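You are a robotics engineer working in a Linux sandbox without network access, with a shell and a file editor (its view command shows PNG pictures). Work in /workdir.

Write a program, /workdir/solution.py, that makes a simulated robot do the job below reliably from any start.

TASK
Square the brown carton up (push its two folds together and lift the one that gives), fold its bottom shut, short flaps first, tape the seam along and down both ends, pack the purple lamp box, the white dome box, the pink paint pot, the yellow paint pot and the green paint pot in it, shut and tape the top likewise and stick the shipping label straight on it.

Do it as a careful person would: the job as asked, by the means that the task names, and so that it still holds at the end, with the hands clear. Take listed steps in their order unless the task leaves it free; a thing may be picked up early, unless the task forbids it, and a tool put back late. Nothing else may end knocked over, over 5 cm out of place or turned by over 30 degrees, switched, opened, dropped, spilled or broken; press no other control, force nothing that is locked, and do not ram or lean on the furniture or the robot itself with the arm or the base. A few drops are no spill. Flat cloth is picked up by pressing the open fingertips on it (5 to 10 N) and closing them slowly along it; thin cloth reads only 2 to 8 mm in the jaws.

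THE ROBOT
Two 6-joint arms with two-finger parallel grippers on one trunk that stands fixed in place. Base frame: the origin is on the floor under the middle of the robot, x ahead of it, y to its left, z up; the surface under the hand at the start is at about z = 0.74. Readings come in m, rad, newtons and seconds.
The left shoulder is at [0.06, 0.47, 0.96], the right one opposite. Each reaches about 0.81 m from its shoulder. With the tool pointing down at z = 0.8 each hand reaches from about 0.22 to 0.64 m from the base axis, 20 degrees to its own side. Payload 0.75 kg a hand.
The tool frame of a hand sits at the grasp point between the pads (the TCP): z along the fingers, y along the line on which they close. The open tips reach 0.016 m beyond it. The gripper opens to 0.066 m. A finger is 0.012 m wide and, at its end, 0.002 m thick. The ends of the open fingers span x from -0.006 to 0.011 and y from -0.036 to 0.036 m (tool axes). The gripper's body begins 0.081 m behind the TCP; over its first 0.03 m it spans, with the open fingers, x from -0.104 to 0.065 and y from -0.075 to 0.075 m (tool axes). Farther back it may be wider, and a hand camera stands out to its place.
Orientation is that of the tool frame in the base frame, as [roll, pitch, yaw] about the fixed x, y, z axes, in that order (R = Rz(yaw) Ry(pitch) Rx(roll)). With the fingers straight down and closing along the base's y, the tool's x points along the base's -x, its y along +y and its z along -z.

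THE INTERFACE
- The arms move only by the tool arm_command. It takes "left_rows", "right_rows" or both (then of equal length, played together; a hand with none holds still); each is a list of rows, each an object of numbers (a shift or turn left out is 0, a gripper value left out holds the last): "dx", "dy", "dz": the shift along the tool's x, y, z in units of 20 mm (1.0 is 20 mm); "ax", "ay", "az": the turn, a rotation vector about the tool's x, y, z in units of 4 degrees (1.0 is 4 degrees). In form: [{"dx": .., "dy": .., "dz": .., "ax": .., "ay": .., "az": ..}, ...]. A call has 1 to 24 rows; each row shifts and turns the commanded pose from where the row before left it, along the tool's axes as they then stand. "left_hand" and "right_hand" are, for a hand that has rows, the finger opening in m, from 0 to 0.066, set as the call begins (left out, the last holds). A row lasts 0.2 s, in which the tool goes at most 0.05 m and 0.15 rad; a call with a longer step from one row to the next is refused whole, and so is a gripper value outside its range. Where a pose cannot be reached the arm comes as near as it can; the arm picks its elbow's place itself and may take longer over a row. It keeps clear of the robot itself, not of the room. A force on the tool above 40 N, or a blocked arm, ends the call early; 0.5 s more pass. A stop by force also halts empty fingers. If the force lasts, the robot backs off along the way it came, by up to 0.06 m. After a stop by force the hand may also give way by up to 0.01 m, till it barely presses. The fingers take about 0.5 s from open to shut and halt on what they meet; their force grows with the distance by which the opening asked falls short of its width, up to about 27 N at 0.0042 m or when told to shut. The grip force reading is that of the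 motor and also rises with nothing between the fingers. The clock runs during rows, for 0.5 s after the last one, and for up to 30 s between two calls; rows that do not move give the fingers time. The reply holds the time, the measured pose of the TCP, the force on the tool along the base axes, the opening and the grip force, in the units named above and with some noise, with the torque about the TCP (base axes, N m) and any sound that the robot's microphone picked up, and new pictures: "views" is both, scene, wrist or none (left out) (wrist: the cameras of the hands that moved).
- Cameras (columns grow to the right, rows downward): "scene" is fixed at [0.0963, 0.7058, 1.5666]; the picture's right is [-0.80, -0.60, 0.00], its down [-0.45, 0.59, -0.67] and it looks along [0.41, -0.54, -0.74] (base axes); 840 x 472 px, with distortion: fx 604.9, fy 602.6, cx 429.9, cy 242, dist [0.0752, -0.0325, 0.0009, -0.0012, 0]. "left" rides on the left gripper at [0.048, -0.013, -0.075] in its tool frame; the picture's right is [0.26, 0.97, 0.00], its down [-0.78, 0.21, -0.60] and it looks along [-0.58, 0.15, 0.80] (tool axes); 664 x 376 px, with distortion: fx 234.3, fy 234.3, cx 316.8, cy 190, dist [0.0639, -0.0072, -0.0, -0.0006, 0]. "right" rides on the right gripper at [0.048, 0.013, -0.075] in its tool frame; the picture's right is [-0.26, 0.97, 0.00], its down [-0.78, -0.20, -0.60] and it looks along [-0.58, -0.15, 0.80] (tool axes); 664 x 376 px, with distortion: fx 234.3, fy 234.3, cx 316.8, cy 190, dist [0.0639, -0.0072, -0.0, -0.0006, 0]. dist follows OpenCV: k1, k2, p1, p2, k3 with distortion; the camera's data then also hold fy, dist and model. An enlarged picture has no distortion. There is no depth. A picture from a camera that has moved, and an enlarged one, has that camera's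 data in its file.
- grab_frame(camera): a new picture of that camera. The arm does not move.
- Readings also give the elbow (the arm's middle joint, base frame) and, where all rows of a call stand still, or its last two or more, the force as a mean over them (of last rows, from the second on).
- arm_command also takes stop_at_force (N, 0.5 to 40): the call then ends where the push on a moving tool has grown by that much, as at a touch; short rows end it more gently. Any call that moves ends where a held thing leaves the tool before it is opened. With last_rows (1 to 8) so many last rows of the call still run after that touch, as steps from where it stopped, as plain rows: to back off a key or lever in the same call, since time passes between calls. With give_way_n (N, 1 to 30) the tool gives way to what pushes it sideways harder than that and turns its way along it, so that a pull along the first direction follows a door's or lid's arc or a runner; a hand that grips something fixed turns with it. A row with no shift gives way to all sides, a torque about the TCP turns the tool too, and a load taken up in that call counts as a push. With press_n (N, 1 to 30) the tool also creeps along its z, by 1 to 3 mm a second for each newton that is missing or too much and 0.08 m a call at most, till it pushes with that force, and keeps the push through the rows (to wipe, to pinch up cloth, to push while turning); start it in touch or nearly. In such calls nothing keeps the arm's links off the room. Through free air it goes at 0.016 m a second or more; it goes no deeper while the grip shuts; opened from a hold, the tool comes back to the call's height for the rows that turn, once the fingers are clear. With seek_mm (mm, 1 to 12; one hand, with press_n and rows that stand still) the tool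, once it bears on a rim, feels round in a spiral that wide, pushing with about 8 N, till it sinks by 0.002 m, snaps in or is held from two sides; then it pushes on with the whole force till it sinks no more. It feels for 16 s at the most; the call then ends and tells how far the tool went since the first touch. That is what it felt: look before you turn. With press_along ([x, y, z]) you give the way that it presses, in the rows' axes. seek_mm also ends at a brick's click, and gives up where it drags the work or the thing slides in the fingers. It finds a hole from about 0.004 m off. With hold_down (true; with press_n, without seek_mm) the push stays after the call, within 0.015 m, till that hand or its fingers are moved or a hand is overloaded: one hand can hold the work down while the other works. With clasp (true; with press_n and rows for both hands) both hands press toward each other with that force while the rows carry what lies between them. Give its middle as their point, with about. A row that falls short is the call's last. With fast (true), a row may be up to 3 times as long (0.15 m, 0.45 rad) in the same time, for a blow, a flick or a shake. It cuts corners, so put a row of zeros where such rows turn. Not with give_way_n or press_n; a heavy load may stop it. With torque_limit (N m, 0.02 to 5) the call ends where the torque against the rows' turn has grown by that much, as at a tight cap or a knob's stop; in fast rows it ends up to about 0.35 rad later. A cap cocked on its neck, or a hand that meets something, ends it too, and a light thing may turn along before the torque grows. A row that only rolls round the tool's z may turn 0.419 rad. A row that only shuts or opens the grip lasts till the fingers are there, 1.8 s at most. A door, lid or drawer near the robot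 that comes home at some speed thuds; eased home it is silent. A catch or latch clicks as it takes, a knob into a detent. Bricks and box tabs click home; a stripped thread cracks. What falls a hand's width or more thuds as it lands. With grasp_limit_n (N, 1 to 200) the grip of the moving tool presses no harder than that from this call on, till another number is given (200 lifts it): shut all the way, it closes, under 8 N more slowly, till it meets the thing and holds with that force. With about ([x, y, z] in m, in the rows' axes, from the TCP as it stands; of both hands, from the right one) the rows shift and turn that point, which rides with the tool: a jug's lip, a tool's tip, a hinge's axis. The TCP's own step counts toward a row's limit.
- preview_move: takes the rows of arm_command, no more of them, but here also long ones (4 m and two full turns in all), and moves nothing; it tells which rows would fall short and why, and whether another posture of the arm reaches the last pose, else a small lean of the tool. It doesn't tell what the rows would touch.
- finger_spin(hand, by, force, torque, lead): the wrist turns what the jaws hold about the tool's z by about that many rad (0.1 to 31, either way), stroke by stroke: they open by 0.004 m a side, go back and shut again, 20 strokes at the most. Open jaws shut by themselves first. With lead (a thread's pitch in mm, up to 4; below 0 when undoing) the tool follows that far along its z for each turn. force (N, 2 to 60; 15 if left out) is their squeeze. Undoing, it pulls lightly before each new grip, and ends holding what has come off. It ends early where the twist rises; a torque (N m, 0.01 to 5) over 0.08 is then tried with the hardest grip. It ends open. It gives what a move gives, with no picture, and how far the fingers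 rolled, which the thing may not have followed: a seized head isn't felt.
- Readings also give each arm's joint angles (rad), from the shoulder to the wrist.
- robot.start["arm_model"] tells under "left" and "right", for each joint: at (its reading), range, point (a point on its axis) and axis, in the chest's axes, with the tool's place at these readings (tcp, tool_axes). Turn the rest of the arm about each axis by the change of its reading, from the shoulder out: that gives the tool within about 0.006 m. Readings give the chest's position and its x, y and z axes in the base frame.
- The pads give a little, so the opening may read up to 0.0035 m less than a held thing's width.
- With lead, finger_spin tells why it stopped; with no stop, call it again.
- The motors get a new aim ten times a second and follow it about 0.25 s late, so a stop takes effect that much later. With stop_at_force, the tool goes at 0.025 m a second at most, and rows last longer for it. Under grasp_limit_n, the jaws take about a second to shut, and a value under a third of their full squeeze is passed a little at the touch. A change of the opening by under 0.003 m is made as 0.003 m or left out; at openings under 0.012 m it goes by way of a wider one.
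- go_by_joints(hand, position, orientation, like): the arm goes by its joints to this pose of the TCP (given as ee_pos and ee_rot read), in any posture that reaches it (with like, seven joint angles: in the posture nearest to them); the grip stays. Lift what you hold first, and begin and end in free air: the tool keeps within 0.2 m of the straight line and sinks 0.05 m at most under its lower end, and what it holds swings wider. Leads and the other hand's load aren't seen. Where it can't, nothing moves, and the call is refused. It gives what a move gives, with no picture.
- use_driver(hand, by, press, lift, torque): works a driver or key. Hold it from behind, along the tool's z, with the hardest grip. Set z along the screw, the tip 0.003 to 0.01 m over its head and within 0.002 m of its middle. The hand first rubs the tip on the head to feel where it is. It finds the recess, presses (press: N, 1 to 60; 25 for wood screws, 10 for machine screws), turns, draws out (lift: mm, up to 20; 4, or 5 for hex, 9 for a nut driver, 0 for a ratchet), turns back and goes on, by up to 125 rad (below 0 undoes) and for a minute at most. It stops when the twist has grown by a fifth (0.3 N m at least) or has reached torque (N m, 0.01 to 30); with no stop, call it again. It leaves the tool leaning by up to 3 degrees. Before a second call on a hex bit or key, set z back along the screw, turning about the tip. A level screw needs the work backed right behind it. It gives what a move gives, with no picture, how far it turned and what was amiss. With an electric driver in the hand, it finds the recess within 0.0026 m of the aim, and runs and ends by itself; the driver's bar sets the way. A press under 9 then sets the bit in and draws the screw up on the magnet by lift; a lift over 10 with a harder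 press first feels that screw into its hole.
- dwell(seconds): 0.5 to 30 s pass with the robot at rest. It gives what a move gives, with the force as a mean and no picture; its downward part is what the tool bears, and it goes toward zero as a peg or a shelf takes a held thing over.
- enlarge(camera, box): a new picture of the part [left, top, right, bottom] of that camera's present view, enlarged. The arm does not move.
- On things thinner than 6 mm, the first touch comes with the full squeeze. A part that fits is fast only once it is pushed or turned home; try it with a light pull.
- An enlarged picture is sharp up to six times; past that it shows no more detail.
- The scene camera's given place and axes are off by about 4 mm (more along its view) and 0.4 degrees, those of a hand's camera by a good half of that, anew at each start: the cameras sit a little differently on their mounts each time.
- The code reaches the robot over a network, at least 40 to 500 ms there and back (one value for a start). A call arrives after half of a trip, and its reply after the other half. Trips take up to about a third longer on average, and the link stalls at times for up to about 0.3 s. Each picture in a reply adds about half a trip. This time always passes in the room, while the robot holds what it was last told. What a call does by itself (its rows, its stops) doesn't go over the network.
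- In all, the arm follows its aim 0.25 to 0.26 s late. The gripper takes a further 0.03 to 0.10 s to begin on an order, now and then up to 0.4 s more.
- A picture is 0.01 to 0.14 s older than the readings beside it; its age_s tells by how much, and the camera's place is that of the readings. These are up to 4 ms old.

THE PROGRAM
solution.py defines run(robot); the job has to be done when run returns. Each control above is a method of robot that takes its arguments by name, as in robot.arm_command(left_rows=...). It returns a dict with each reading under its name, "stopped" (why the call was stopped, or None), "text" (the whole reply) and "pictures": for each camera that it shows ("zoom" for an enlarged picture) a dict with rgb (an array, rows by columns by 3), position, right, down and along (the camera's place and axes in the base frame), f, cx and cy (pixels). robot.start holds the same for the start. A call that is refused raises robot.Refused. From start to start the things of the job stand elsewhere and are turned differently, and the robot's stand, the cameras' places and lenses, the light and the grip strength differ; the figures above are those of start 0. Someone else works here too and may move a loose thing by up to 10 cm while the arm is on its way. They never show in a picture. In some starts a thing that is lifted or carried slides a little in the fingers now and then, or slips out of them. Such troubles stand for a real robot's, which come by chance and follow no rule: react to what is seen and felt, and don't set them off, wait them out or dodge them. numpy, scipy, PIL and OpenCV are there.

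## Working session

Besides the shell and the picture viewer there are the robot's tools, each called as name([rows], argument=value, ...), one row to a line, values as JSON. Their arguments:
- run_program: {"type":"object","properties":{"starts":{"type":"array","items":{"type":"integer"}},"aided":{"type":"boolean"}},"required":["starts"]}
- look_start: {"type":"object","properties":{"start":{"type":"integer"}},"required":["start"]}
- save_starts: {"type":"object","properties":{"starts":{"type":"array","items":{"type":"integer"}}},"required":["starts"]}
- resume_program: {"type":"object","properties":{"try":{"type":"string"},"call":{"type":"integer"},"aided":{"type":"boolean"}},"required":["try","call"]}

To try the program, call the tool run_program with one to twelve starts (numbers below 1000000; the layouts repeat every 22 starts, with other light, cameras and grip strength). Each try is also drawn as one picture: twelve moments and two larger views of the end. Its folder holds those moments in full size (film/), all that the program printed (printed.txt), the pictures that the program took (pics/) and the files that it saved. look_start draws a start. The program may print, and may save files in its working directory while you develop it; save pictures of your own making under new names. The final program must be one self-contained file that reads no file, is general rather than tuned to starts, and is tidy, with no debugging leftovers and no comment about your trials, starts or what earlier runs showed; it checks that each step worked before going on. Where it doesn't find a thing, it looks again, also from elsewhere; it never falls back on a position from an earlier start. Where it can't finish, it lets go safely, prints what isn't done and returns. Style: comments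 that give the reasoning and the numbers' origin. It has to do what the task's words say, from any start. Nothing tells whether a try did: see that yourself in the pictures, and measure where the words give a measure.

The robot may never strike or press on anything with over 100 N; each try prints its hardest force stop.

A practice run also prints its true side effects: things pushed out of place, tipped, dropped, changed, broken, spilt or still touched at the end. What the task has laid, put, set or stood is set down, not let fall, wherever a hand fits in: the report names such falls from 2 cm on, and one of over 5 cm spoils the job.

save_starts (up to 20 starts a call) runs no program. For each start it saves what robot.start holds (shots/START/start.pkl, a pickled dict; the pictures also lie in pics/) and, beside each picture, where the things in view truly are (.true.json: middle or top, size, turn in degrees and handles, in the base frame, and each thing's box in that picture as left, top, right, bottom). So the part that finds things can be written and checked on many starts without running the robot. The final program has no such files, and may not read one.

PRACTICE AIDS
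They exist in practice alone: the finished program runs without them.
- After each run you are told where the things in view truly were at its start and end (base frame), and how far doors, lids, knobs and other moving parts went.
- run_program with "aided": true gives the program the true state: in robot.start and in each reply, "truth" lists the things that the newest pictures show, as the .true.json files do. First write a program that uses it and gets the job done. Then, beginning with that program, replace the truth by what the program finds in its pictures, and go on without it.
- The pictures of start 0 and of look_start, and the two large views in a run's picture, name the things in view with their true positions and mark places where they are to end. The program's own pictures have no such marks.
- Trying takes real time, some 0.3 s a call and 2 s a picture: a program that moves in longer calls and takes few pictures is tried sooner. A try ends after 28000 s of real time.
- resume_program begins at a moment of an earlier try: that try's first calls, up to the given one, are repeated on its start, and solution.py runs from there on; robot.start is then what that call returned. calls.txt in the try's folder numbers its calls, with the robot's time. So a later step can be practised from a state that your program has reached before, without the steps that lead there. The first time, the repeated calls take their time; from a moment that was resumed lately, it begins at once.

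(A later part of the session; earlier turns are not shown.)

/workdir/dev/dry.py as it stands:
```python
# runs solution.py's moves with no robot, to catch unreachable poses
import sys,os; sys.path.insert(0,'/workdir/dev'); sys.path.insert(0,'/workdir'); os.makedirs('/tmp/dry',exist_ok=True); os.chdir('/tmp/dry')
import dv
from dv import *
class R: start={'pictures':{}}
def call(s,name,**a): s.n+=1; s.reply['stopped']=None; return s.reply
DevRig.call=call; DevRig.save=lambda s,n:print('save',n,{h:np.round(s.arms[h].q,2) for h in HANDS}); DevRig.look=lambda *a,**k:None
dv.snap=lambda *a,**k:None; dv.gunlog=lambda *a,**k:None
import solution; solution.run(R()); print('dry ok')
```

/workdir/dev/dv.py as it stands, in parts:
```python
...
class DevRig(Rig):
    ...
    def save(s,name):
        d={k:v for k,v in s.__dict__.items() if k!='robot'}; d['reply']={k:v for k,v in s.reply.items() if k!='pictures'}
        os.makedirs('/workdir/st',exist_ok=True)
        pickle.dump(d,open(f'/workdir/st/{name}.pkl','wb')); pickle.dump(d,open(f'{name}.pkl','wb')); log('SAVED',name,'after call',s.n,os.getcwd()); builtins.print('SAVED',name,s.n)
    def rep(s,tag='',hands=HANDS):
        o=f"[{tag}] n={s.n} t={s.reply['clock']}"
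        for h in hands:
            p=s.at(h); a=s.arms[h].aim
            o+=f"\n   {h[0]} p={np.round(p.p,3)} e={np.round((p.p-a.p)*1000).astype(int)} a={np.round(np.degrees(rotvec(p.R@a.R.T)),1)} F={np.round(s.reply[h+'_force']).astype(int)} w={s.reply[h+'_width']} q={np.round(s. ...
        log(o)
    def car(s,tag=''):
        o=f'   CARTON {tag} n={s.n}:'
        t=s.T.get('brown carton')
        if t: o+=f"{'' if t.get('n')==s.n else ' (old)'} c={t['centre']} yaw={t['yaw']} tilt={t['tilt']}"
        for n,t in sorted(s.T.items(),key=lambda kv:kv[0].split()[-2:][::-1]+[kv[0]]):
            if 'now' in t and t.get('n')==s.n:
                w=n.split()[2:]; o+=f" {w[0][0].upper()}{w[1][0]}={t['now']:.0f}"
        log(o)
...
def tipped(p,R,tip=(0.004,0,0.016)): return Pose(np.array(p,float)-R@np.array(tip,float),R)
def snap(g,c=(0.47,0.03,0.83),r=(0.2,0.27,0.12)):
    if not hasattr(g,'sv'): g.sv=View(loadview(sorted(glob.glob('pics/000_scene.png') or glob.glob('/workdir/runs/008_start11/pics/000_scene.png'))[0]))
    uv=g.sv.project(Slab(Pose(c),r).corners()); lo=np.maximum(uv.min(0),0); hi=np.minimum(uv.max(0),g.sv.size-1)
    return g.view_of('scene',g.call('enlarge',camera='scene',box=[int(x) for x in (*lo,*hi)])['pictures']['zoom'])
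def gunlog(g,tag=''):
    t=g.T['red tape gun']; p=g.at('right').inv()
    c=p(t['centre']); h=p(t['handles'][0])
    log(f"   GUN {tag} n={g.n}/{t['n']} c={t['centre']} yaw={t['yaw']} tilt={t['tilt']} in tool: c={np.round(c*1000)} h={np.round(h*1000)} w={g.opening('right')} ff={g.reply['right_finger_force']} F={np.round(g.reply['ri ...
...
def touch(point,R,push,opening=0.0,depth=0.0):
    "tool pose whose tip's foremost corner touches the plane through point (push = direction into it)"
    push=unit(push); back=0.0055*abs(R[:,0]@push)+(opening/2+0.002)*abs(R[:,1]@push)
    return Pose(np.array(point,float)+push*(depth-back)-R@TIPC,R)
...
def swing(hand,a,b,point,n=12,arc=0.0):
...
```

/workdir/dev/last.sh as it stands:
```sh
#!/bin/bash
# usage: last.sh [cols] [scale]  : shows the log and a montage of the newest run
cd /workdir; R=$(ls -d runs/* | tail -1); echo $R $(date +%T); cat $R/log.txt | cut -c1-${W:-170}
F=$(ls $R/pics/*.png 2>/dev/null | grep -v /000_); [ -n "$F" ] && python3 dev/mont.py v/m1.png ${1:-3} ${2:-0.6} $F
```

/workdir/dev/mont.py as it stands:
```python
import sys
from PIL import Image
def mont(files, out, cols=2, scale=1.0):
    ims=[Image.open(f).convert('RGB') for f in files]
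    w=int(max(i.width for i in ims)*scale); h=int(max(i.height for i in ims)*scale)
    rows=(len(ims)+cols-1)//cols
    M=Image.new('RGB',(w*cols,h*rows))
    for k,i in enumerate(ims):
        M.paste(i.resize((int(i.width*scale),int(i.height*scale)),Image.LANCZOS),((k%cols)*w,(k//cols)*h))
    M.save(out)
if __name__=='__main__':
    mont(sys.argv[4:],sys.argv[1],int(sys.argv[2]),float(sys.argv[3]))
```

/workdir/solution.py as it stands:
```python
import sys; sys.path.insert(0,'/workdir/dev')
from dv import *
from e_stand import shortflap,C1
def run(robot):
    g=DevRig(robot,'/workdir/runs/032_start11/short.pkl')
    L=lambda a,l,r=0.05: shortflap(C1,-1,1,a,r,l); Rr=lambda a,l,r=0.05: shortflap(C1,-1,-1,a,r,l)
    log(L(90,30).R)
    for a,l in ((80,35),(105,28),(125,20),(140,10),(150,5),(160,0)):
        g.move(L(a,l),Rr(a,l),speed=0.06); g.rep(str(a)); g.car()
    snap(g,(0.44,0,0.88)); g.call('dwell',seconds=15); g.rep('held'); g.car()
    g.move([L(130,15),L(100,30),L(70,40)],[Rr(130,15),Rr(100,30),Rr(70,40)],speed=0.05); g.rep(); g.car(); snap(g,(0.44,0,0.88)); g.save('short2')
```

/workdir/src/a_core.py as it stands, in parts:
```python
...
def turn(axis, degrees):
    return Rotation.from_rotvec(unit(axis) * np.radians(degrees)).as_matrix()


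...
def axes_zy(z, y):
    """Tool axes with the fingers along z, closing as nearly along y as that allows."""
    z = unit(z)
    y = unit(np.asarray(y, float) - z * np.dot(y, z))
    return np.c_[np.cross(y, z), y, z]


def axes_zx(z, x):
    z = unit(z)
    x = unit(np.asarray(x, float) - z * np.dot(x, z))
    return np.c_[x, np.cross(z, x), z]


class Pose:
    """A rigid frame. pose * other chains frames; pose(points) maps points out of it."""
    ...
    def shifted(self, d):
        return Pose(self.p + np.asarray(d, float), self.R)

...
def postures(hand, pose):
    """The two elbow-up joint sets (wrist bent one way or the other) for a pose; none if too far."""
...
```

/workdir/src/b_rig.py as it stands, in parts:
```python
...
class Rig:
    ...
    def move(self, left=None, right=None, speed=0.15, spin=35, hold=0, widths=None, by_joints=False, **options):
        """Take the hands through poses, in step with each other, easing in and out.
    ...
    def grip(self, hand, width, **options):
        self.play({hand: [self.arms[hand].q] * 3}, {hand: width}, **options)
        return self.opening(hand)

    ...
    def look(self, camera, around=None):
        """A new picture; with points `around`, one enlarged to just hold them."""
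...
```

```bash
cd /workdir && cat > dev/e_flaps.py <<'EOF'
import sys; sys.path.insert(0,'/workdir/dev')
from dv import *
C1=Pose([0.411,-0.018,0.876],np.c_[Y,X,-Z])
C2=Pose([0.41,-0.02,0.876],turn(Z,-90)@C1.R)
az=np.radians(38)
GR=tipped([-0.0,0.087,-0.108],axes_zy([np.sin(az),0,np.cos(az)],-Y))
def shortflap(C,end,side,ang,r,lean,depth=0.0,w=0.0,flip=1):
    out=C.R[:,0]*side; up=C.R[:,2]*end; a=np.radians(ang)
    along=up*np.cos(a)-out*np.sin(a); n=out*np.cos(a)+up*np.sin(a)
    p=C.p+out*0.122+up*0.047+along*r+n*0.002
    l=np.radians(lean); R=axes_zx(-up*np.cos(l)-out*np.sin(l),flip*out)
    return touch(p,R,-n,w,depth)
def longflap(C,end,side,ang,r,lean,depth=0.0,w=0.0):
    out=Y*side; up=Z; a=np.radians(ang)
    along=up*np.cos(a)-out*np.sin(a); n=out*np.cos(a)+up*np.sin(a)
    p=C.p+out*0.087+up*0.051+along*r+n*0.002
    l=np.radians(lean); R=axes_zx(-up*np.cos(l)-out*np.sin(l),out-up*0.01)
    return touch(p,R,-n,w,depth)
Rh=axes_zx(turn(Y,-25)@-Z,-X)
hold=lambda z,x=-0.09,w=0.066: touch(C2.p+[x,0,0.053+z],Rh,-Z,0)
def run(robot):
    g=DevRig(robot,'/workdir/runs/032_start11/short.pkl')
    L=lambda a,l,r=0.05: shortflap(C1,-1,1,a,r,l,flip=-1); Rr=lambda a,l,r=0.05: shortflap(C1,-1,-1,a,r,l,flip=-1)
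    g.move(g.left.aim.shifted([0,0.1,0.1]),g.right.aim.shifted([0,-0.1,0.1]))
    g.move(L(60,35).shifted([0,0.08,0.08]),Rr(60,35).shifted([0,-0.08,0.08]),by_joints=True,spin=60)
    g.move(L(60,35),Rr(60,35))
    for a,l in ((80,30),(105,25),(125,20),(140,10),(152,5)):
        g.move(L(a,l),Rr(a,l),speed=0.06); g.rep(str(a)); g.car()
    snap(g,(0.44,0,0.88)); g.call('dwell',seconds=15); g.rep('held'); g.car()
    g.move([L(130,15),L(100,30),L(70,35)],[Rr(130,15),Rr(100,30),Rr(70,35)],speed=0.05); g.rep(); g.car(); snap(g,(0.44,0,0.88)); g.save('short2')
    g.move(g.left.aim.shifted([0,0.05,0.1]),g.right.aim.shifted([0,-0.05,0.1]))
    g.move(left=g.left.aim.shifted([0,0.15,0]))
    g.move(right=C1*GR*Pose([0,0,-0.06]),by_joints=True,widths={'right':0.04})
    g.move(right=C1*GR); g.grip('right',0); g.car()
    g.move(right=[Pose(C1.p+[0,0,0.012],turn(Z,-a)@C1.R)*GR for a in range(0,91,15)]+[C2.shifted([0,0,-0.001])*GR],speed=0.1,spin=25)
    g.grip('right',0.04); g.move(right=g.right.aim*Pose([0,0,-0.07])); g.car()
    L=lambda a,l,r=0.06: longflap(C2,-1,1,a,r,l); Rr=lambda a,l,r=0.06: longflap(C2,-1,-1,a,r,l)
    g.move(right=g.right.aim.shifted([0,-0.08,0.02]))
    g.move(L(-5,50).shifted([0,0.04,0.03]),Rr(-5,50).shifted([0,-0.04,0.03]),by_joints=True,widths={'left':0,'right':0})
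    g.move(L(-5,50),Rr(-5,50)); g.car(); g.save('yawed')
    for a,l in ((15,50),(30,50),(45,50),(70,50),(99,50)):
        g.move(L(a,l),Rr(a,l),speed=0.06); g.rep(str(a)); g.car()
        if abs(g.reply['left_force'][1])>25: return
    snap(g,(0.44,0,0.88)); g.call('dwell',seconds=15); g.rep('held'); g.car()
    g.move([L(70,50),L(30,50),L(20,50).shifted([0,0.03,0.06])],[Rr(70,50),Rr(30,50),Rr(20,50).shifted([0,-0.12,0.06])],speed=0.05); g.car(); snap(g,(0.44,0,0.88)); g.save('roof')
    g.move(left=hold(0.1),by_joints=True,widths={'left':0.066}); g.car()
    for z in (0.04,0.02,0.0,-0.012):
        g.move(left=hold(z),speed=0.05); g.rep(str(z),['left']); g.car()
    snap(g,(0.44,0,0.88)); g.save('held')
EOF
cp dev/e_flaps.py solution.py; python3 dev/dry.py
```

```text
save short2 {'left': array([0.68, 0.39, 1.52, 0.6 , 0.92, 1.96]), 'right': array([0.62, 0.32, 1.62, 0.63, 0.92, 1.87])}
save yawed {'left': array([ 0.58,  0.27,  1.66,  0.95,  0.9 , -1.49]), 'right': array([ 0.5 ,  0.21,  1.75, -2.17, -0.95,  1.57])}
save roof {'left': array([ 0.58,  0.22,  1.53,  0.86,  1.02, -1.32]), 'right': array([ 0.27,  0.04,  1.77, -2.23, -1.21,  1.56])}
save held {'left': array([ 1.23,  0.63,  1.12, -0.43,  1.27,  1.33]), 'right': array([ 0.27,  0.04,  1.77, -2.23, -1.21,  1.56])}
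dry ok
```

resume_program(try="032_start11", call=73, aided=true)

```text
start 11: the program crashed; ended at 205 s after 2 calls; force stops 0; side effects: none; picture: runs/040_start11/film.png
truly, at the start (base frame, m): brown carton middle [0.48, 0.085, 0.742], turned -90.0 degrees; purple lamp box middle [0.445, -0.481, 0.756], turned 147.0 degrees; brown carton inside top [0.435, 0.085, 0.828], turned -90.0 degrees; white dome box middle [0.313, -0.424, 0.76], turned 169.0 degrees; pink paint pot middle [0.404, 0.252, 0.76], turned 4.0 degrees; yellow paint pot middle [0.43, 0.347, 0.76], turned -136.0 degrees; green paint pot middle [0.457, 0.494, 0.76], turned -67.0 degrees; shipping label middle [0.555, 0.34, 0.815], turned -90.0 degrees; brown carton back bottom flap middle [0.386, -0.085, 0.752], turned to 0.0 degrees (shut 90.0, open 0.0); brown carton left bottom flap middle [0.39, 0.12, 0.749], turned to 0.0 degrees (shut 90.0, open 0.0); label feeder middle [0.581, 0.34, 0.777], turned -90.0 degrees; brown carton right bottom flap middle [0.39, -0.12, 0.745], turned to -0.0 degrees (shut 90.0, open 0.0); brown carton left wall middle [0.48, 0.12, 0.749], turned to 2.0 degrees (shut 90.0, open 0.0); brown carton front bottom flap middle [0.386, 0.085, 0.742], turned to 0.0 degrees (shut 90.0, open 0.0); brown carton back wall middle [0.48, -0.085, 0.752], turned to 178.0 degrees (shut 90.0, open 0.0); brown carton right wall middle [0.48, -0.12, 0.745], turned to 2.0 degrees (shut 90.0, open 0.0)
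truly, at the end (base frame, m): brown carton middle [0.324, -0.018, 0.876], turned -90.0 degrees; purple lamp box middle [0.445, -0.481, 0.756], turned 147.0 degrees; brown carton inside top [0.411, -0.017, 0.921], turned -90.0 degrees; white dome box middle [0.313, -0.424, 0.76], turned 169.0 degrees; yellow paint pot middle [0.43, 0.347, 0.76], turned -136.0 degrees; green paint pot middle [0.457, 0.494, 0.76], turned -67.0 degrees; shipping label middle [0.555, 0.34, 0.815], turned -90.0 degrees; brown carton right bottom flap middle [0.412, -0.098, 0.934], turned to 75.6 degrees (shut 90.0, open 0.0); brown carton left bottom flap middle [0.41, 0.062, 0.934], turned to 75.7 degrees (shut 90.0, open 0.0); brown carton right wall middle [0.412, -0.14, 0.876], turned to 89.5 degrees (shut 90.0, open 0.0); brown carton left wall middle [0.411, 0.104, 0.876], turned to 89.5 degrees (shut 90.0, open 0.0); brown carton front bottom flap middle [0.324, -0.018, 0.97], turned to 0.2 degrees (shut 90.0, open 0.0); brown carton back bottom flap middle [0.498, -0.018, 0.97], turned to 0.2 degrees (shut 90.0, open 0.0); brown carton back wall middle [0.498, -0.018, 0.876], turned to 90.5 degrees (shut 90.0, open 0.0); brown carton right top flap middle [0.412, -0.14, 0.787], turned to -0.0 degrees (shut 90.0, open 0.0); brown carton left top flap middle [0.411, 0.104, 0.787], turned to -0.0 degrees (shut 90.0, open 0.0)
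truly, parts that move: brown carton back bottom flap turns from 90 (shut) to 0 (open) degrees: 0 at the start, 0 to 0.2 on the way, 0.2 at the end; brown carton left bottom flap turns from 90 (shut) to 0 (open) degrees: 0 at the start, 0 to 75.7 on the way, 75.7 at the end; brown carton right bottom flap turns from 90 (shut) to 0 (open) degrees: -0 at the start, -0 to 75.6 on the way, 75.6 at the end; brown carton left wall turns from 90 (shut) to 0 (open) degrees: 2 at the start, 2 to 89.5 on the way, 89.5 at the end; brown carton front bottom flap turns from 90 (shut) to 0 (open) degrees: 0 at the start, 0 to 0.2 on the way, 0.2 at the end; brown carton back wall turns from 90 (shut) to 0 (open) degrees: 178 at the start, 90.5 to 178 on the way, 90.5 at the end; brown carton right wall turns from 90 (shut) to 0 (open) degrees: 2 at the start, 2 to 89.5 on the way, 89.5 at the end; brown carton right top flap turns from 90 (shut) to 0 (open) degrees: -0 at the start, -0 to -0 on the way, -0 at the end
Traceback (most recent call last):
  File "solution.py", line 25, in run
    g.move(L(60,35).shifted([0,0.08,0.08]),Rr(60,35).shifted([0,-0.08,0.08]),by_joints=True,spin=60)
    ~~~~~~^^^^^^^^^^^^^^^^^^^^^^^^^^^^^^^^^^^^^^^^^^^^^^^^^^^^^^^^^^^^^^^^^^^^^^^^^^^^^^^^^^^^^^^^^^
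  File "/workdir/src/b_rig.py", line 152, in move
    return self.play(tracks, widths, **options)
           ~~~~~~~~~^^^^^^^^^^^^^^^^^^^^^^^^^^^
  File "/workdir/src/b_rig.py", line 116, in play
    reply = self.call("arm_command", **arguments)
  File "/workdir/dev/dv.py", line 17, in call
    r=Rig.call(s,name,**a); s.n+=1
  File "/workdir/src/b_rig.py", line 74, in call
    reply = getattr(self.robot, name)(**arguments)
Refused: row 2 steps farther than a row can; nothing moved
```

```bash
cd /workdir && W=200 dev/last.sh 3 0.6 | sed 's/ q=.*//'
```

```text
runs/040_start11 07:33:38cat: runs/040_start11/log.txt: No such file or directory
```

View /workdir/v/m1.png

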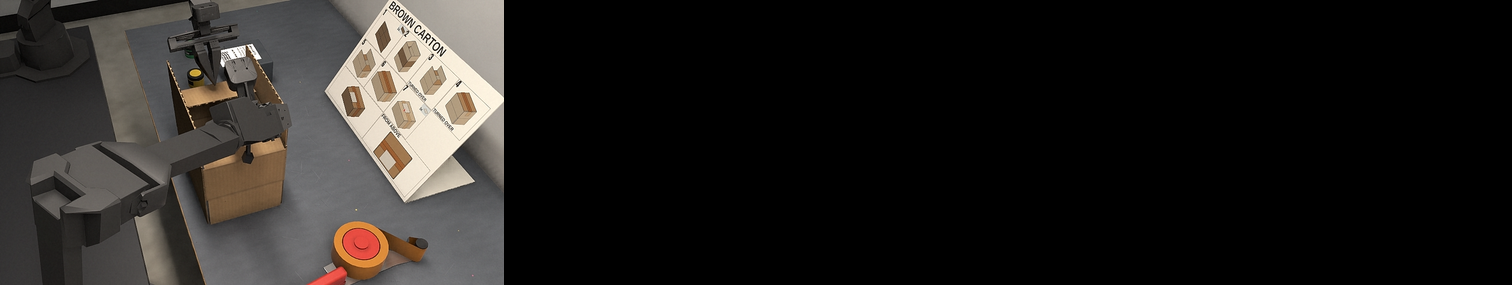

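```bash
cd /workdir && python3 - <<'EOF'
s=open('dev/dry.py').read()
s=s.replace("def call(s,name,**a): s.n+=1;","""def call(s,name,**a):
    for k in ('left_rows','right_rows'):
        for r in a.get(k,[]):
            assert np.linalg.norm([r['dx'],r['dy'],r['dz']])*0.02<0.05 and np.linalg.norm([r['ax'],r['ay'],r['az']])*4<8.59,('row too long',s.n,r)
    s.n+=1;""")
open('dev/dry.py','w').write(s)
EOF
sed -i 's/spin=60/spin=36/' dev/e_flaps.py; cp dev/e_flaps.py solution.py; python3 dev/dry.py | tail -1; sed -i 's|^F=.*|F=$(ls $R/pics/*.png 2>/dev/null \| grep -v /000_); rm -f v/m1.png; [ -n "$F" ] \&\& python3 dev/mont.py v/m1.png ${1:-3} ${2:-0.6} $F|' dev/last.sh; cat dev/last.sh
```

```text
dry ok
#!/bin/bash
# usage: last.sh [cols] [scale]  : shows the log and a montage of the newest run
cd /workdir; R=$(ls -d runs/* | tail -1); echo $R $(date +%T); cat $R/log.txt | cut -c1-${W:-170}
F=$(ls $R/pics/*.png 2>/dev/null | grep -v /000_); rm -f v/m1.png; [ -n "$F" ] && python3 dev/mont.py v/m1.png ${1:-3} ${2:-0.6} $F
```

resume_program(try="032_start11", call=73, aided=true)

```text
start 11: the program ran to its end; ended at 316 s after 41 calls; force stops 0; side effects: parcel back bottom is still touched; parcel front bottom is still touched; picture: runs/041_start11/film.png
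truly, at the start (base frame, m): brown carton middle [0.48, 0.085, 0.742], turned -90.0 degrees; purple lamp box middle [0.445, -0.481, 0.756], turned 147.0 degrees; brown carton inside top [0.435, 0.085, 0.828], turned -90.0 degrees; white dome box middle [0.313, -0.424, 0.76], turned 169.0 degrees; pink paint pot middle [0.404, 0.252, 0.76], turned 4.0 degrees; yellow paint pot middle [0.43, 0.347, 0.76], turned -136.0 degrees; green paint pot middle [0.457, 0.494, 0.76], turned -67.0 degrees; shipping label middle [0.555, 0.34, 0.815], turned -90.0 degrees; brown carton back bottom flap middle [0.386, -0.085, 0.752], turned to 0.0 degrees (shut 90.0, open 0.0); brown carton left bottom flap middle [0.39, 0.12, 0.749], turned to 0.0 degrees (shut 90.0, open 0.0); label feeder middle [0.581, 0.34, 0.777], turned -90.0 degrees; brown carton right bottom flap middle [0.39, -0.12, 0.745], turned to -0.0 degrees (shut 90.0, open 0.0); brown carton left wall middle [0.48, 0.12, 0.749], turned to 2.0 degrees (shut 90.0, open 0.0); brown carton front bottom flap middle [0.386, 0.085, 0.742], turned to 0.0 degrees (shut 90.0, open 0.0); brown carton back wall middle [0.48, -0.085, 0.752], turned to 178.0 degrees (shut 90.0, open 0.0); brown carton right wall middle [0.48, -0.12, 0.745], turned to 2.0 degrees (shut 90.0, open 0.0)
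truly, at the end (base frame, m): brown carton middle [0.408, 0.067, 0.876], turned -179.0 degrees; purple lamp box middle [0.445, -0.481, 0.756], turned 147.0 degrees; brown carton inside top [0.409, -0.02, 0.921], turned -179.0 degrees; white dome box middle [0.313, -0.424, 0.76], turned 169.0 degrees; pink paint pot middle [0.404, 0.252, 0.76], turned 4.0 degrees; yellow paint pot middle [0.43, 0.347, 0.76], turned -136.0 degrees; green paint pot middle [0.457, 0.494, 0.76], turned -67.0 degrees; shipping label middle [0.555, 0.34, 0.815], turned -90.0 degrees; brown carton right bottom flap middle [0.329, -0.022, 0.923], turned to 89.8 degrees (shut 90.0, open 0.0); brown carton right wall middle [0.286, -0.022, 0.876], turned to 89.2 degrees (shut 90.0, open 0.0); brown carton back bottom flap middle [0.408, -0.063, 0.929], turned to 87.3 degrees (shut 90.0, open 0.0); brown carton front bottom flap middle [0.408, 0.024, 0.928], turned to 88.7 degrees (shut 90.0, open 0.0); brown carton back wall middle [0.408, -0.107, 0.876], turned to 90.8 degrees (shut 90.0, open 0.0); brown carton right top flap middle [0.286, -0.022, 0.786], turned to -0.0 degrees (shut 90.0, open 0.0); brown carton left bottom flap middle [0.487, -0.018, 0.922], turned to 91.1 degrees (shut 90.0, open 0.0); brown carton back top flap middle [0.408, -0.106, 0.783], turned to 0.5 degrees (shut 90.0, open 0.0)
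truly, parts that move: brown carton back bottom flap turns from 90 (shut) to 0 (open) degrees: 0 at the start, -0.2 to 90.3 on the way, 87.3 at the end; brown carton left bottom flap turns from 90 (shut) to 0 (open) degrees: 0 at the start, 0 to 149.6 on the way, 91.1 at the end; brown carton right bottom flap turns from 90 (shut) to 0 (open) degrees: -0 at the start, -0 to 147.9 on the way, 89.8 at the end; brown carton left wall turns from 90 (shut) to 0 (open) degrees: 2 at the start, 2 to 89.6 on the way, 89.2 at the end; brown carton front bottom flap turns from 90 (shut) to 0 (open) degrees: 0 at the start, 0 to 90.3 on the way, 88.7 at the end; brown carton back wall turns from 90 (shut) to 0 (open) degrees: 178 at the start, 90.4 to 178 on the way, 90.8 at the end; brown carton right wall turns from 90 (shut) to 0 (open) degrees: 2 at the start, 2 to 89.6 on the way, 89.2 at the end; brown carton right top flap turns from 90 (shut) to 0 (open) degrees: -0 at the start, -0 to -0 on the way, -0 at the end
SAVED short2 86
SAVED yawed 99
SAVED roof 108
SAVED held 114
```

```bash
cd /workdir && W=200 dev/last.sh 3 0.6 | sed 's/ q=.*//'
```

```text
runs/041_start11 07:35:45
[80] n=78 t=215.2
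   l p=[0.411 0.068 0.948] e=[0 1 1] a=[ 0.  0. -0.] F=[-5  5  0] w=0.0
   r p=[ 0.411 -0.105  0.947] e=[ 0 -2  0] a=[0.  0.2 0.1] F=[-6 -4  0] w=0.0
   CARTON  n=78: c=[0.324, -0.018, 0.876] yaw=-90.0 tilt=90 Bb=0 Fb=0 Lb=79 Rb=79 Ft=1 Lt=-0 Rt=-0 Bw=90 Lw=90 Rw=90
[105] n=79 t=216.8
   l p=[0.41  0.065 0.931] e=[-1  0  3] a=[-0.2 -0.1 -0.1] F=[-5  6  1] w=0.0
   r p=[ 0.411 -0.103  0.93 ] e=[ 0 -2  2] a=[ 0.1 -0.2 -0.2] F=[-5 -5  1] w=0.0
   CARTON  n=79: c=[0.324, -0.018, 0.876] yaw=-90.0 tilt=90 Bb=0 Fb=0 Lb=104 Rb=103 Ft=1 Lt=-0 Rt=-0 Bw=90 Lw=90 Rw=90
[125] n=80 t=218.3
   l p=[0.408 0.066 0.918] e=[-3 -3  4] a=[-0.6 -0.2 -0.4] F=[-5  3  2] w=0.0
   r p=[ 0.41  -0.104  0.915] e=[-1  1  2] a=[ 0.6 -0.3 -0.1] F=[-4 -3  2] w=0.0
   CARTON  n=80: c=[0.325, -0.018, 0.876] yaw=-90.0 tilt=90 Bb=0 Fb=0 Lb=122 Rb=121 Ft=0 Lt=-0 Rt=-0 Bw=90 Lw=89 Rw=90
[140] n=81 t=219.7
   l p=[0.408 0.07  0.908] e=[-3 -4  4] a=[-0.5 -0.1 -0.1] F=[-6  2  2] w=0.0
   r p=[ 0.41  -0.107  0.907] e=[-1  3  3] a=[ 0.8 -0.4  0.2] F=[-5 -4  2] w=0.0
   CARTON  n=81: c=[0.325, -0.018, 0.876] yaw=-90.0 tilt=90 Bb=0 Fb=0 Lb=137 Rb=135 Ft=0 Lt=-0 Rt=-0 Bw=90 Lw=89 Rw=90
[152] n=82 t=220.9
   l p=[0.408 0.075 0.902] e=[-3 -5  4] a=[-0.9  0.  -0.3] F=[-5  3  1] w=0.0
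   r p=[ 0.408 -0.113  0.899] e=[-3  3  1] a=[ 0.6 -0.   0.2] F=[-6 -3  1] w=0.0
   CARTON  n=82: c=[0.325, -0.018, 0.876] yaw=-90.0 tilt=90 Bb=0 Fb=0 Lb=149 Rb=148 Ft=0 Lt=-0 Rt=-0 Bw=90 Lw=89 Rw=89
[held] n=84 t=237.2
   l p=[0.408 0.075 0.901] e=[-3 -5  3] a=[-0.7 -0.  -0.4] F=[-1 -1  2] w=0.0
   r p=[ 0.409 -0.113  0.899] e=[-2  3  1] a=[ 0.4 -0.1  0.3] F=[-2  0  2] w=0.0
   CARTON  n=84: c=[0.325, -0.018, 0.876] yaw=-90.0 tilt=90 Bb=0 Fb=0 Lb=150 Rb=148 Ft=0 Lt=-0 Rt=-0 Bw=91 Lw=89 Rw=89
[] n=85 t=239.7
   l p=[0.413 0.071 0.954] e=[2 0 0] a=[-0.  -0.   0.5] F=[ 5 -5 -2] w=0.0
   r p=[ 0.411 -0.109  0.951] e=[ 0 -2 -3] a=[-0.3  0.2 -0.1] F=[ 6  4 -1] w=0.0
   CARTON  n=85: c=[0.325, -0.018, 0.876] yaw=-90.0 tilt=90 Bb=0 Fb=0 Lb=91 Rb=90 Ft=0 Lt=-0 Rt=-0 Bw=91 Lw=89 Rw=89
SAVED short2 after call 86 /workdir/runs/041_start11
   CARTON  n=92: c=[0.325, -0.018, 0.876] yaw=-90.0 tilt=90 Bb=0 Fb=0 Lb=91 Rb=90 Bt=0 Lt=-0 Rt=-0 Bw=91 Lw=89 Rw=89
   CARTON  n=95: c=[0.406, 0.067, 0.876] yaw=-179.0 tilt=90 Bb=-0 Fb=0 Lb=91 Rb=90 Bt=0 Ft=1 Rt=-0 Bw=90 Lw=90 Rw=90
   CARTON  n=99: c=[0.406, 0.067, 0.876] yaw=-179.0 tilt=90 Bb=-0 Fb=0 Lb=91 Rb=90 Bt=0 Ft=1 Rt=-0 Bw=90 Lw=90 Rw=90
SAVED yawed after call 99 /workdir/runs/041_start11
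[15] n=100 t=275.8
   l p=[0.413 0.069 0.999] e=[ 3  4 -1] a=[ 0.3 -0.1  0.2] F=[-6  8  0] w=0.0
   r p=[ 0.414 -0.111  0.997] e=[ 4 -6 -3] a=[-0.4 -0.3 -0.6] F=[-5 -8  0] w=0.0
   CARTON  n=100: c=[0.406, 0.067, 0.876] yaw=-179.0 tilt=90 Bb=10 Fb=10 Lb=91 Rb=90 Bt=0 Ft=1 Lt=-0 Bw=90 Lw=90 Rw=90
[30] n=101 t=277.2
   l p=[0.415 0.055 0.995] e=[5 6 1] a=[ 0.2 -0.3  0.5] F=[-4 10  1] w=0.0
   r p=[ 0.416 -0.097  0.993] e=[ 6 -8 -1] a=[-0.3 -0.4 -0.8] F=[ -4 -10   2] w=0.0
   CARTON  n=101: c=[0.406, 0.067, 0.876] yaw=-179.0 tilt=90 Bb=24 Fb=23 Lb=91 Rb=90 Bt=0 Ft=1 Lt=-0 Bw=90 Lw=90 Rw=90
[45] n=102 t=278.6
   l p=[0.415 0.041 0.988] e=[5 5 3] a=[ 0.1 -0.6  0.4] F=[-4 10  4] w=0.0
   r p=[ 0.416 -0.083  0.986] e=[ 6 -7  1] a=[-0.1 -0.6 -0.9] F=[-3 -8  3] w=0.0
   CARTON  n=102: c=[0.406, 0.067, 0.876] yaw=-179.0 tilt=90 Bb=38 Fb=37 Lb=91 Rb=90 Bt=0 Ft=1 Lt=-0 Bw=90 Lw=90 Rw=90
[70] n=103 t=280.2
   l p=[0.416 0.025 0.971] e=[6 4 6] a=[-0.2 -0.4  0.8] F=[-4  7  5] w=0.0
   r p=[ 0.415 -0.067  0.969] e=[ 5 -6  4] a=[ 0.2 -0.5 -0.7] F=[-2 -8  5] w=0.0
   CARTON  n=103: c=[0.407, 0.067, 0.876] yaw=-179.0 tilt=90 Bb=62 Fb=60 Lb=91 Rb=90 Bt=0 Ft=1 Lt=-0 Bw=91 Lw=89 Rw=89
[99] n=104 t=281.9
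   l p=[0.41  0.014 0.947] e=[ 0 -2  9] a=[-0.6 -0.5  0.3] F=[1 0 8] w=0.0
   r p=[ 0.411 -0.056  0.945] e=[1 0 7] a=[ 0.9 -0.5 -0.3] F=[ 1 -1  8] w=0.0
   CARTON  n=104: c=[0.407, 0.067, 0.876] yaw=-179.0 tilt=90 Bb=90 Fb=89 Lb=91 Rb=90 Bt=0 Ft=1 Lt=-0 Bw=91 Lw=89 Rw=89
[held] n=106 t=298.1
   l p=[0.409 0.014 0.945] e=[-1 -2  7] a=[-0.7 -0.2  0.4] F=[ 0 -1  9] w=0.0
   r p=[ 0.411 -0.055  0.944] e=[1 1 6] a=[ 1.  -0.3 -0.6] F=[ 0 -1 11] w=0.0
   CARTON  n=106: c=[0.407, 0.067, 0.876] yaw=-179.0 tilt=90 Bb=90 Fb=90 Lb=91 Rb=91 Bt=0 Ft=1 Bw=91 Lw=89 Rw=89
   CARTON  n=107: c=[0.408, 0.067, 0.876] yaw=-179.0 tilt=90 Bb=53 Fb=53 Lb=91 Rb=90 Bt=0 Ft=1 Bw=91 Lw=89 Rw=89
SAVED roof after call 108 /workdir/runs/041_start11
   CARTON  n=109: c=[0.408, 0.067, 0.876] yaw=-179.0 tilt=90 Bb=53 Fb=53 Lb=91 Rb=90 Ft=1 Rt=-0 Bw=91 Lw=89 Rw=89
[0.04] n=110 t=310.6
   l p=[ 0.316 -0.021  0.99 ] e=[-2 -1  2] a=[-0.   0.  -0.5] F=[  4 -10   3] w=0.0661
   CARTON  n=110: c=[0.408, 0.067, 0.876] yaw=-179.0 tilt=90 Bb=54 Fb=53 Lb=91 Rb=90 Ft=1 Rt=-0 Bw=91 Lw=89 Rw=89
[0.02] n=111 t=312.2
   l p=[ 0.317 -0.021  0.974] e=[-1 -1  6] a=[-0.4 -0.3 -0.2] F=[ 1 -3  7] w=0.0658
   CARTON  n=111: c=[0.408, 0.067, 0.876] yaw=-179.0 tilt=90 Bb=64 Fb=63 Lb=91 Rb=90 Bt=1 Ft=1 Rt=-0 Bw=91 Rw=89
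[0.0] n=112 t=313.8
   l p=[ 0.317 -0.022  0.959] e=[ 0 -2 11] a=[-0.9 -0.6 -0.3] F=[ 0 -2 10] w=0.0655
   CARTON  n=112: c=[0.408, 0.067, 0.876] yaw=-179.0 tilt=90 Bb=77 Fb=78 Lb=91 Rb=90 Bt=0 Ft=1 Rt=-0 Bw=91 Rw=89
[-0.012] n=113 t=315.2
   l p=[ 0.317 -0.023  0.949] e=[ 0 -3 14] a=[-1.3 -0.7 -0.3] F=[ 0 -4 12] w=0.0651
   CARTON  n=113: c=[0.408, 0.067, 0.876] yaw=-179.0 tilt=90 Bb=87 Fb=88 Lb=91 Rb=90 Bt=0 Ft=1 Rt=-0 Bw=91 Rw=89
SAVED held after call 114 /workdir/runs/041_start11
```

View /workdir/v/m1.png

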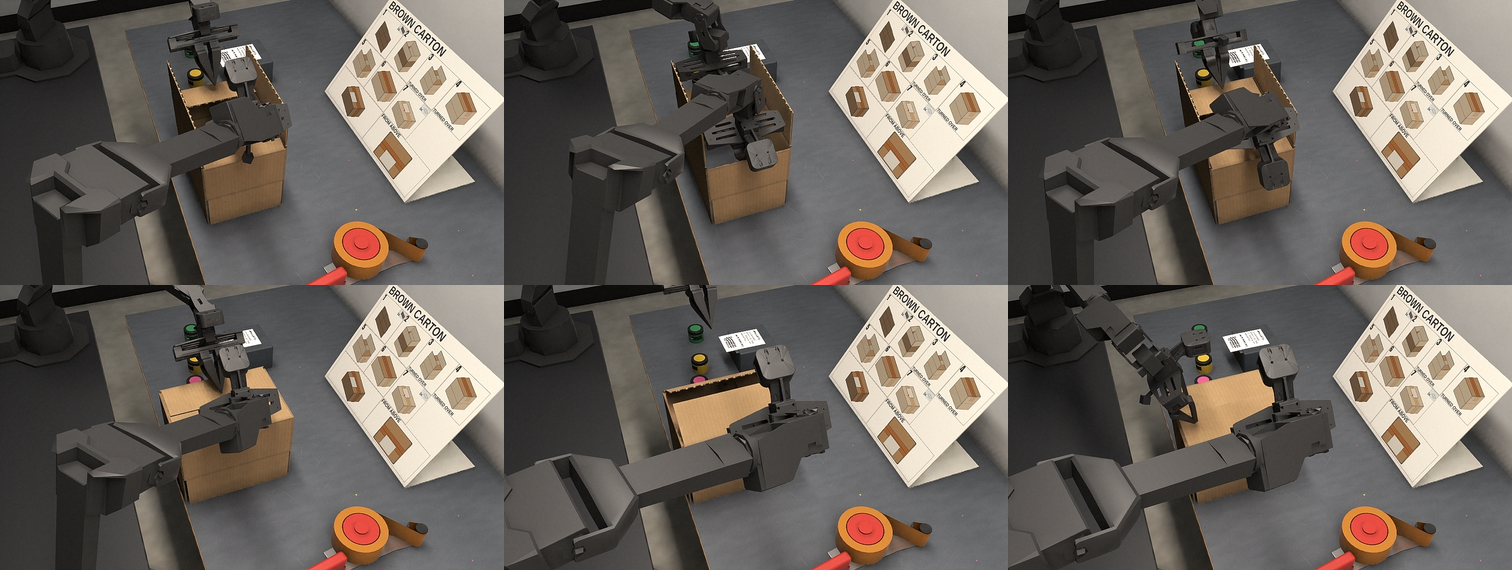

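```bash
cd /workdir
cat > dev/e_gun.py <<'EOF'
import sys; sys.path.insert(0,'/workdir/dev')
from dv import *
from e_flaps import C2,hold
G0=Pose([0.559,-0.336,0.769],turn(Z,10))
H=tipped([-0.029,-0.017,-0.010],turn(Y,-18)@axes_zy(-Z,Y),(0.0045,0,0.016))
ROLLER=vec(0.141,-0.054,0)
def gunp(x,z,phi,y=-0.02):
    f=np.radians(phi); Xg=vec(np.cos(f),0,np.sin(f)); R=np.c_[Xg,np.cross(-Y,Xg),-Y]
    return Pose(vec(x,y,z)-R@ROLLER,R)
def gun(*a,**k): return gunp(*a,**k)*H
def run(robot):
    g=DevRig(robot,'/workdir/runs/041_start11/held.pkl')
    grip=G0*H
    g.move(right=postures('right',grip*Pose([0,0,-0.2]))[0],by_joints=True,widths={'right':0.05})
    g.move(right=[grip*Pose([0,0,-0.1]),grip],speed=0.08); g.grip('right',0.0); gunlog(g,'shut')
    g.move(right=grip.shifted([0,0,0.07]),speed=0.05,hold=2); gunlog(g)
    g.move(right=grip.shifted([-0.05,0,0.22]),speed=0.08); gunlog(g)
    q=postures('right',gun(0.5,0.99,-75))[0]
    g.move(right=swing('right',g.right.q,q,H.inv().p),speed=0.08,spin=20); gunlog(g); g.rep(); snap(g,(0.44,0,0.95),(0.2,0.2,0.15)); g.save('gunup')
    for z in (0.955,0.945,0.935,0.927):
        g.move(right=gun(0.5,z,-75),speed=0.03,hold=2); g.rep('press',['right']); gunlog(g); g.car()
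    snap(g,(0.46,0,0.95),(0.12,0.12,0.08)); g.save('gunpress')
    for x in (0.48,0.45,0.42):
        g.move(right=gun(x,z,-75),speed=0.03,hold=2); g.rep('roll',['right']); gunlog(g); g.car()
    snap(g,(0.46,0,0.95),(0.12,0.12,0.08)); g.look('right'); g.look('left'); g.save('gunroll')
EOF
cp dev/e_gun.py solution.py; python3 dev/dry.py
```

```text
save gunup {'left': array([ 1.23,  0.63,  1.12, -0.43,  1.27,  1.33]), 'right': array([0.55, 0.46, 1.03, 1.16, 1.  , 1.59])}
save gunpress {'left': array([ 1.23,  0.63,  1.12, -0.43,  1.27,  1.33]), 'right': array([0.55, 0.47, 1.23, 1.29, 0.93, 1.36])}
save gunroll {'left': array([ 1.23,  0.63,  1.12, -0.43,  1.27,  1.33]), 'right': array([0.65, 0.24, 1.58, 1.39, 0.81, 1.23])}
dry ok
```

resume_program(try="041_start11", call=114, aided=true)

```text
start 11: the program ran to its end; ended at 358 s after 19 calls; force stops 0; side effects: parcel front bottom is still touched; parcel gun is still touched; picture: runs/042_start11/film.png
truly, at the start (base frame, m): brown carton middle [0.48, 0.085, 0.742], turned -90.0 degrees; purple lamp box middle [0.445, -0.481, 0.756], turned 147.0 degrees; brown carton inside top [0.435, 0.085, 0.828], turned -90.0 degrees; white dome box middle [0.313, -0.424, 0.76], turned 169.0 degrees; pink paint pot middle [0.404, 0.252, 0.76], turned 4.0 degrees; yellow paint pot middle [0.43, 0.347, 0.76], turned -136.0 degrees; green paint pot middle [0.457, 0.494, 0.76], turned -67.0 degrees; shipping label middle [0.555, 0.34, 0.815], turned -90.0 degrees; brown carton back bottom flap middle [0.386, -0.085, 0.752], turned to 0.0 degrees (shut 90.0, open 0.0); brown carton left bottom flap middle [0.39, 0.12, 0.749], turned to 0.0 degrees (shut 90.0, open 0.0); label feeder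 middle [0.581, 0.34, 0.777], turned -90.0 degrees; brown carton right bottom flap middle [0.39, -0.12, 0.745], turned to -0.0 degrees (shut 90.0, open 0.0); brown carton left wall middle [0.48, 0.12, 0.749], turned to 2.0 degrees (shut 90.0, open 0.0); brown carton front bottom flap middle [0.386, 0.085, 0.742], turned to 0.0 degrees (shut 90.0, open 0.0); brown carton back wall middle [0.48, -0.085, 0.752], turned to 178.0 degrees (shut 90.0, open 0.0); brown carton right wall middle [0.48, -0.12, 0.745], turned to 2.0 degrees (shut 90.0, open 0.0)
truly, at the end (base frame, m): brown carton middle [0.408, 0.068, 0.876], turned -179.0 degrees; purple lamp box middle [0.445, -0.481, 0.756], turned 147.0 degrees; brown carton inside top [0.409, -0.019, 0.921], turned -179.0 degrees; white dome box middle [0.313, -0.424, 0.76], turned 169.0 degrees; pink paint pot middle [0.404, 0.252, 0.76], turned 4.0 degrees; yellow paint pot middle [0.43, 0.347, 0.76], turned -136.0 degrees; green paint pot middle [0.457, 0.494, 0.76], turned -67.0 degrees; shipping label middle [0.555, 0.34, 0.815], turned -90.0 degrees; brown carton right bottom flap middle [0.329, -0.021, 0.922], turned to 90.9 degrees (shut 90.0, open 0.0); red tape gun middle [0.435, -0.028, 1.09], turned -3.0 degrees; brown carton right wall middle [0.286, -0.021, 0.876], turned to 89.1 degrees (shut 90.0, open 0.0); brown carton back bottom flap middle [0.407, -0.063, 0.927], turned to 90.3 degrees (shut 90.0, open 0.0); brown carton front bottom flap middle [0.408, 0.025, 0.927], turned to 90.3 degrees (shut 90.0, open 0.0); brown carton back wall middle [0.408, -0.106, 0.876], turned to 90.9 degrees (shut 90.0, open 0.0); brown carton right top flap middle [0.286, -0.021, 0.786], turned to -0.0 degrees (shut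 90.0, open 0.0); brown carton left bottom flap middle [0.487, -0.017, 0.922], turned to 91.1 degrees (shut 90.0, open 0.0)
truly, parts that move: brown carton back bottom flap turns from 90 (shut) to 0 (open) degrees: 0 at the start, -0.2 to 90.4 on the way, 90.3 at the end; brown carton left bottom flap turns from 90 (shut) to 0 (open) degrees: 0 at the start, 0 to 149.6 on the way, 91.1 at the end; brown carton right bottom flap turns from 90 (shut) to 0 (open) degrees: -0 at the start, -0 to 147.9 on the way, 90.9 at the end; brown carton left wall turns from 90 (shut) to 0 (open) degrees: 2 at the start, 2 to 89.6 on the way, 89.2 at the end; brown carton front bottom flap turns from 90 (shut) to 0 (open) degrees: 0 at the start, 0 to 90.3 on the way, 90.3 at the end; brown carton back wall turns from 90 (shut) to 0 (open) degrees: 178 at the start, 90.4 to 178 on the way, 90.9 at the end; brown carton right wall turns from 90 (shut) to 0 (open) degrees: 2 at the start, 2 to 89.6 on the way, 89.1 at the end; brown carton right top flap turns from 90 (shut) to 0 (open) degrees: -0 at the start, -0 to -0 on the way, -0 at the end
SAVED gunup 122
SAVED gunpress 127
SAVED gunroll 133
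```

```bash
cd /workdir && W=200 dev/last.sh 3 0.6 | sed 's/ q=.*//'
```

```text
runs/042_start11 07:39:45
   GUN shut n=117/117 c=[0.56, -0.336, 0.769] yaw=10.0 tilt=0 in tool: c=[-27.  20.  13.] h=[ 62.   3. -16.] w=0.0217 ff=33.2 F=[-4.4 -1.3  1.8] T=[0.15, 0.08, 0.01] []
   GUN  n=118/118 c=[0.554, -0.336, 0.829] yaw=10.0 tilt=2 in tool: c=[-27.  20.  14.] h=[ 62.   2. -16.] w=0.0217 ff=32.9 F=[-0.1  0.5 -8.4] T=[-0.11, 0.05, -0.01] []
   GUN  n=119/119 c=[0.507, -0.336, 0.98] yaw=10.0 tilt=2 in tool: c=[-28.  18.  13.] h=[ 61.   1. -15.] w=0.0217 ff=32.5 F=[ 1.1 -0.1 -7.6] T=[-0.12, 0.08, 0.01] []
   GUN  n=121/121 c=[0.516, -0.024, 1.13] yaw=-1.0 tilt=90 in tool: c=[-25.  17.  13.] h=[ 64.   1. -18.] w=0.0217 ff=32.6 F=[-7.1 -5.1 -6.1] T=[-0.08, 0.07, -0.05] []
[] n=121 t=340.3
   l p=[ 0.317 -0.023  0.948] e=[ 0 -3 12] a=[-1.1 -0.9 -0.5] F=[-1  0 13] w=0.0655
   r p=[ 0.493 -0.028  1.153] e=[  1  -1 -12] a=[-0.9  0.5 -0.2] F=[-7 -5 -6] w=0.0217
SAVED gunup after call 122 /workdir/runs/042_start11
[press] n=123 t=343.6
   r p=[ 0.492 -0.027  1.118] e=[  1  -1 -11] a=[-0.9  0.6 -0.3] F=[ 4  3 -3] w=0.0217
   GUN  n=123/123 c=[0.515, -0.023, 1.095] yaw=-1.0 tilt=90 in tool: c=[-25.  16.  13.] h=[ 64.  -1. -17.] w=0.0217 ff=33.0 F=[ 4.3  3.1 -3. ] T=[-0.13, 0.09, 0.09] []
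   CARTON  n=123: c=[0.408, 0.067, 0.876] yaw=-179.0 tilt=90 Bb=89 Fb=90 Lb=91 Rb=90 Bt=0 Rt=-0 Bw=91 Rw=89
   call 124 None ['heard: rip']
[press] n=124 t=345.4
   r p=[ 0.491 -0.027  1.113] e=[-1  0 -7] a=[-0.1  0.6 -0. ] F=[5 1 4] w=0.0217
   GUN  n=124/124 c=[0.514, -0.022, 1.09] yaw=2.0 tilt=90 in tool: c=[-25.  17.  13.] h=[ 63.  -1. -17.] w=0.0217 ff=33.1 F=[5.1 1.2 4.3] T=[-0.26, 0.05, 0.09] []
   CARTON  n=124: c=[0.408, 0.068, 0.876] yaw=-179.0 tilt=90 Bb=90 Fb=90 Lb=91 Rb=90 Bt=0 Rt=-0 Bw=91 Rw=89
[press] n=125 t=347.2
   r p=[ 0.491 -0.026  1.112] e=[-1  1  3] a=[ 1.3  0.5 -0.2] F=[ 6  2 11] w=0.0217
   GUN  n=125/125 c=[0.514, -0.022, 1.09] yaw=0.0 tilt=90 in tool: c=[-25.  17.  12.] h=[ 64.  -0. -15.] w=0.0217 ff=33.4 F=[ 6.3  2.1 10.9] T=[-0.14, 0.11, 0.16] []
   CARTON  n=125: c=[0.408, 0.068, 0.876] yaw=-179.0 tilt=90 Bb=90 Fb=90 Lb=91 Rb=91 Bt=0 Rt=-0 Bw=91 Rw=89
[press] n=126 t=349.0
   r p=[ 0.489 -0.026  1.111] e=[-2  1 10] a=[ 1.8  0.  -0.4] F=[ 4  2 14] w=0.0217
   GUN  n=126/126 c=[0.512, -0.022, 1.09] yaw=0.0 tilt=90 in tool: c=[-24.  16.  11.] h=[ 65.  -0. -15.] w=0.0217 ff=33.0 F=[ 3.9  2.4 13.6] T=[-0.12, 0.05, 0.16] []
   CARTON  n=126: c=[0.408, 0.068, 0.876] yaw=-179.0 tilt=90 Bb=90 Fb=90 Lb=91 Rb=91 Bt=0 Rt=-0 Bw=91 Rw=89
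SAVED gunpress after call 127 /workdir/runs/042_start11
   call 128 None ['heard: rip']
[roll] n=128 t=351.6
   r p=[ 0.471 -0.029  1.112] e=[-1 -3 10] a=[ 1.  -1.5 -0.3] F=[7 4 5] w=0.0217
   GUN  n=128/128 c=[0.494, -0.026, 1.09] yaw=-3.0 tilt=90 in tool: c=[-25.  16.  11.] h=[ 64.  -0. -15.] w=0.0217 ff=32.7 F=[7.2 3.7 4.7] T=[0.02, -0.16, 0.1] []
   CARTON  n=128: c=[0.408, 0.068, 0.876] yaw=-179.0 tilt=90 Bb=90 Fb=90 Lb=91 Rb=91 Bt=0 Rt=-0 Bw=91 Rw=89
   call 129 None ['heard: rip']
[roll] n=129 t=354.2
   r p=[ 0.44  -0.03   1.112] e=[-2 -4 10] a=[ 1.2 -1.6 -0.4] F=[8 4 5] w=0.0217
   GUN  n=129/129 c=[0.463, -0.027, 1.09] yaw=-2.0 tilt=90 in tool: c=[-25.  16.  11.] h=[ 65.  -1. -15.] w=0.0217 ff=32.8 F=[7.5 3.6 5.4] T=[-0.01, -0.1, 0.16] []
   CARTON  n=129: c=[0.408, 0.068, 0.876] yaw=-179.0 tilt=90 Bb=90 Fb=90 Lb=91 Rb=91 Bt=0 Rt=-0 Bw=91 Rw=89
   call 130 None ['heard: rip']
[roll] n=130 t=356.8
   r p=[ 0.412 -0.03   1.112] e=[ 0 -4 10] a=[ 1.1 -1.6 -0.4] F=[4 2 5] w=0.0217
   GUN  n=130/130 c=[0.435, -0.028, 1.09] yaw=-2.0 tilt=90 in tool: c=[-26.  16.  10.] h=[ 65.  -1. -15.] w=0.0217 ff=32.8 F=[4.5 2.  4.8] T=[0.13, -0.23, -0.12] []
   CARTON  n=130: c=[0.408, 0.068, 0.876] yaw=-179.0 tilt=90 Bb=90 Fb=90 Lb=91 Rb=91 Bt=0 Rt=-0 Bw=91 Rw=89
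SAVED gunroll after call 133 /workdir/runs/042_start11
```

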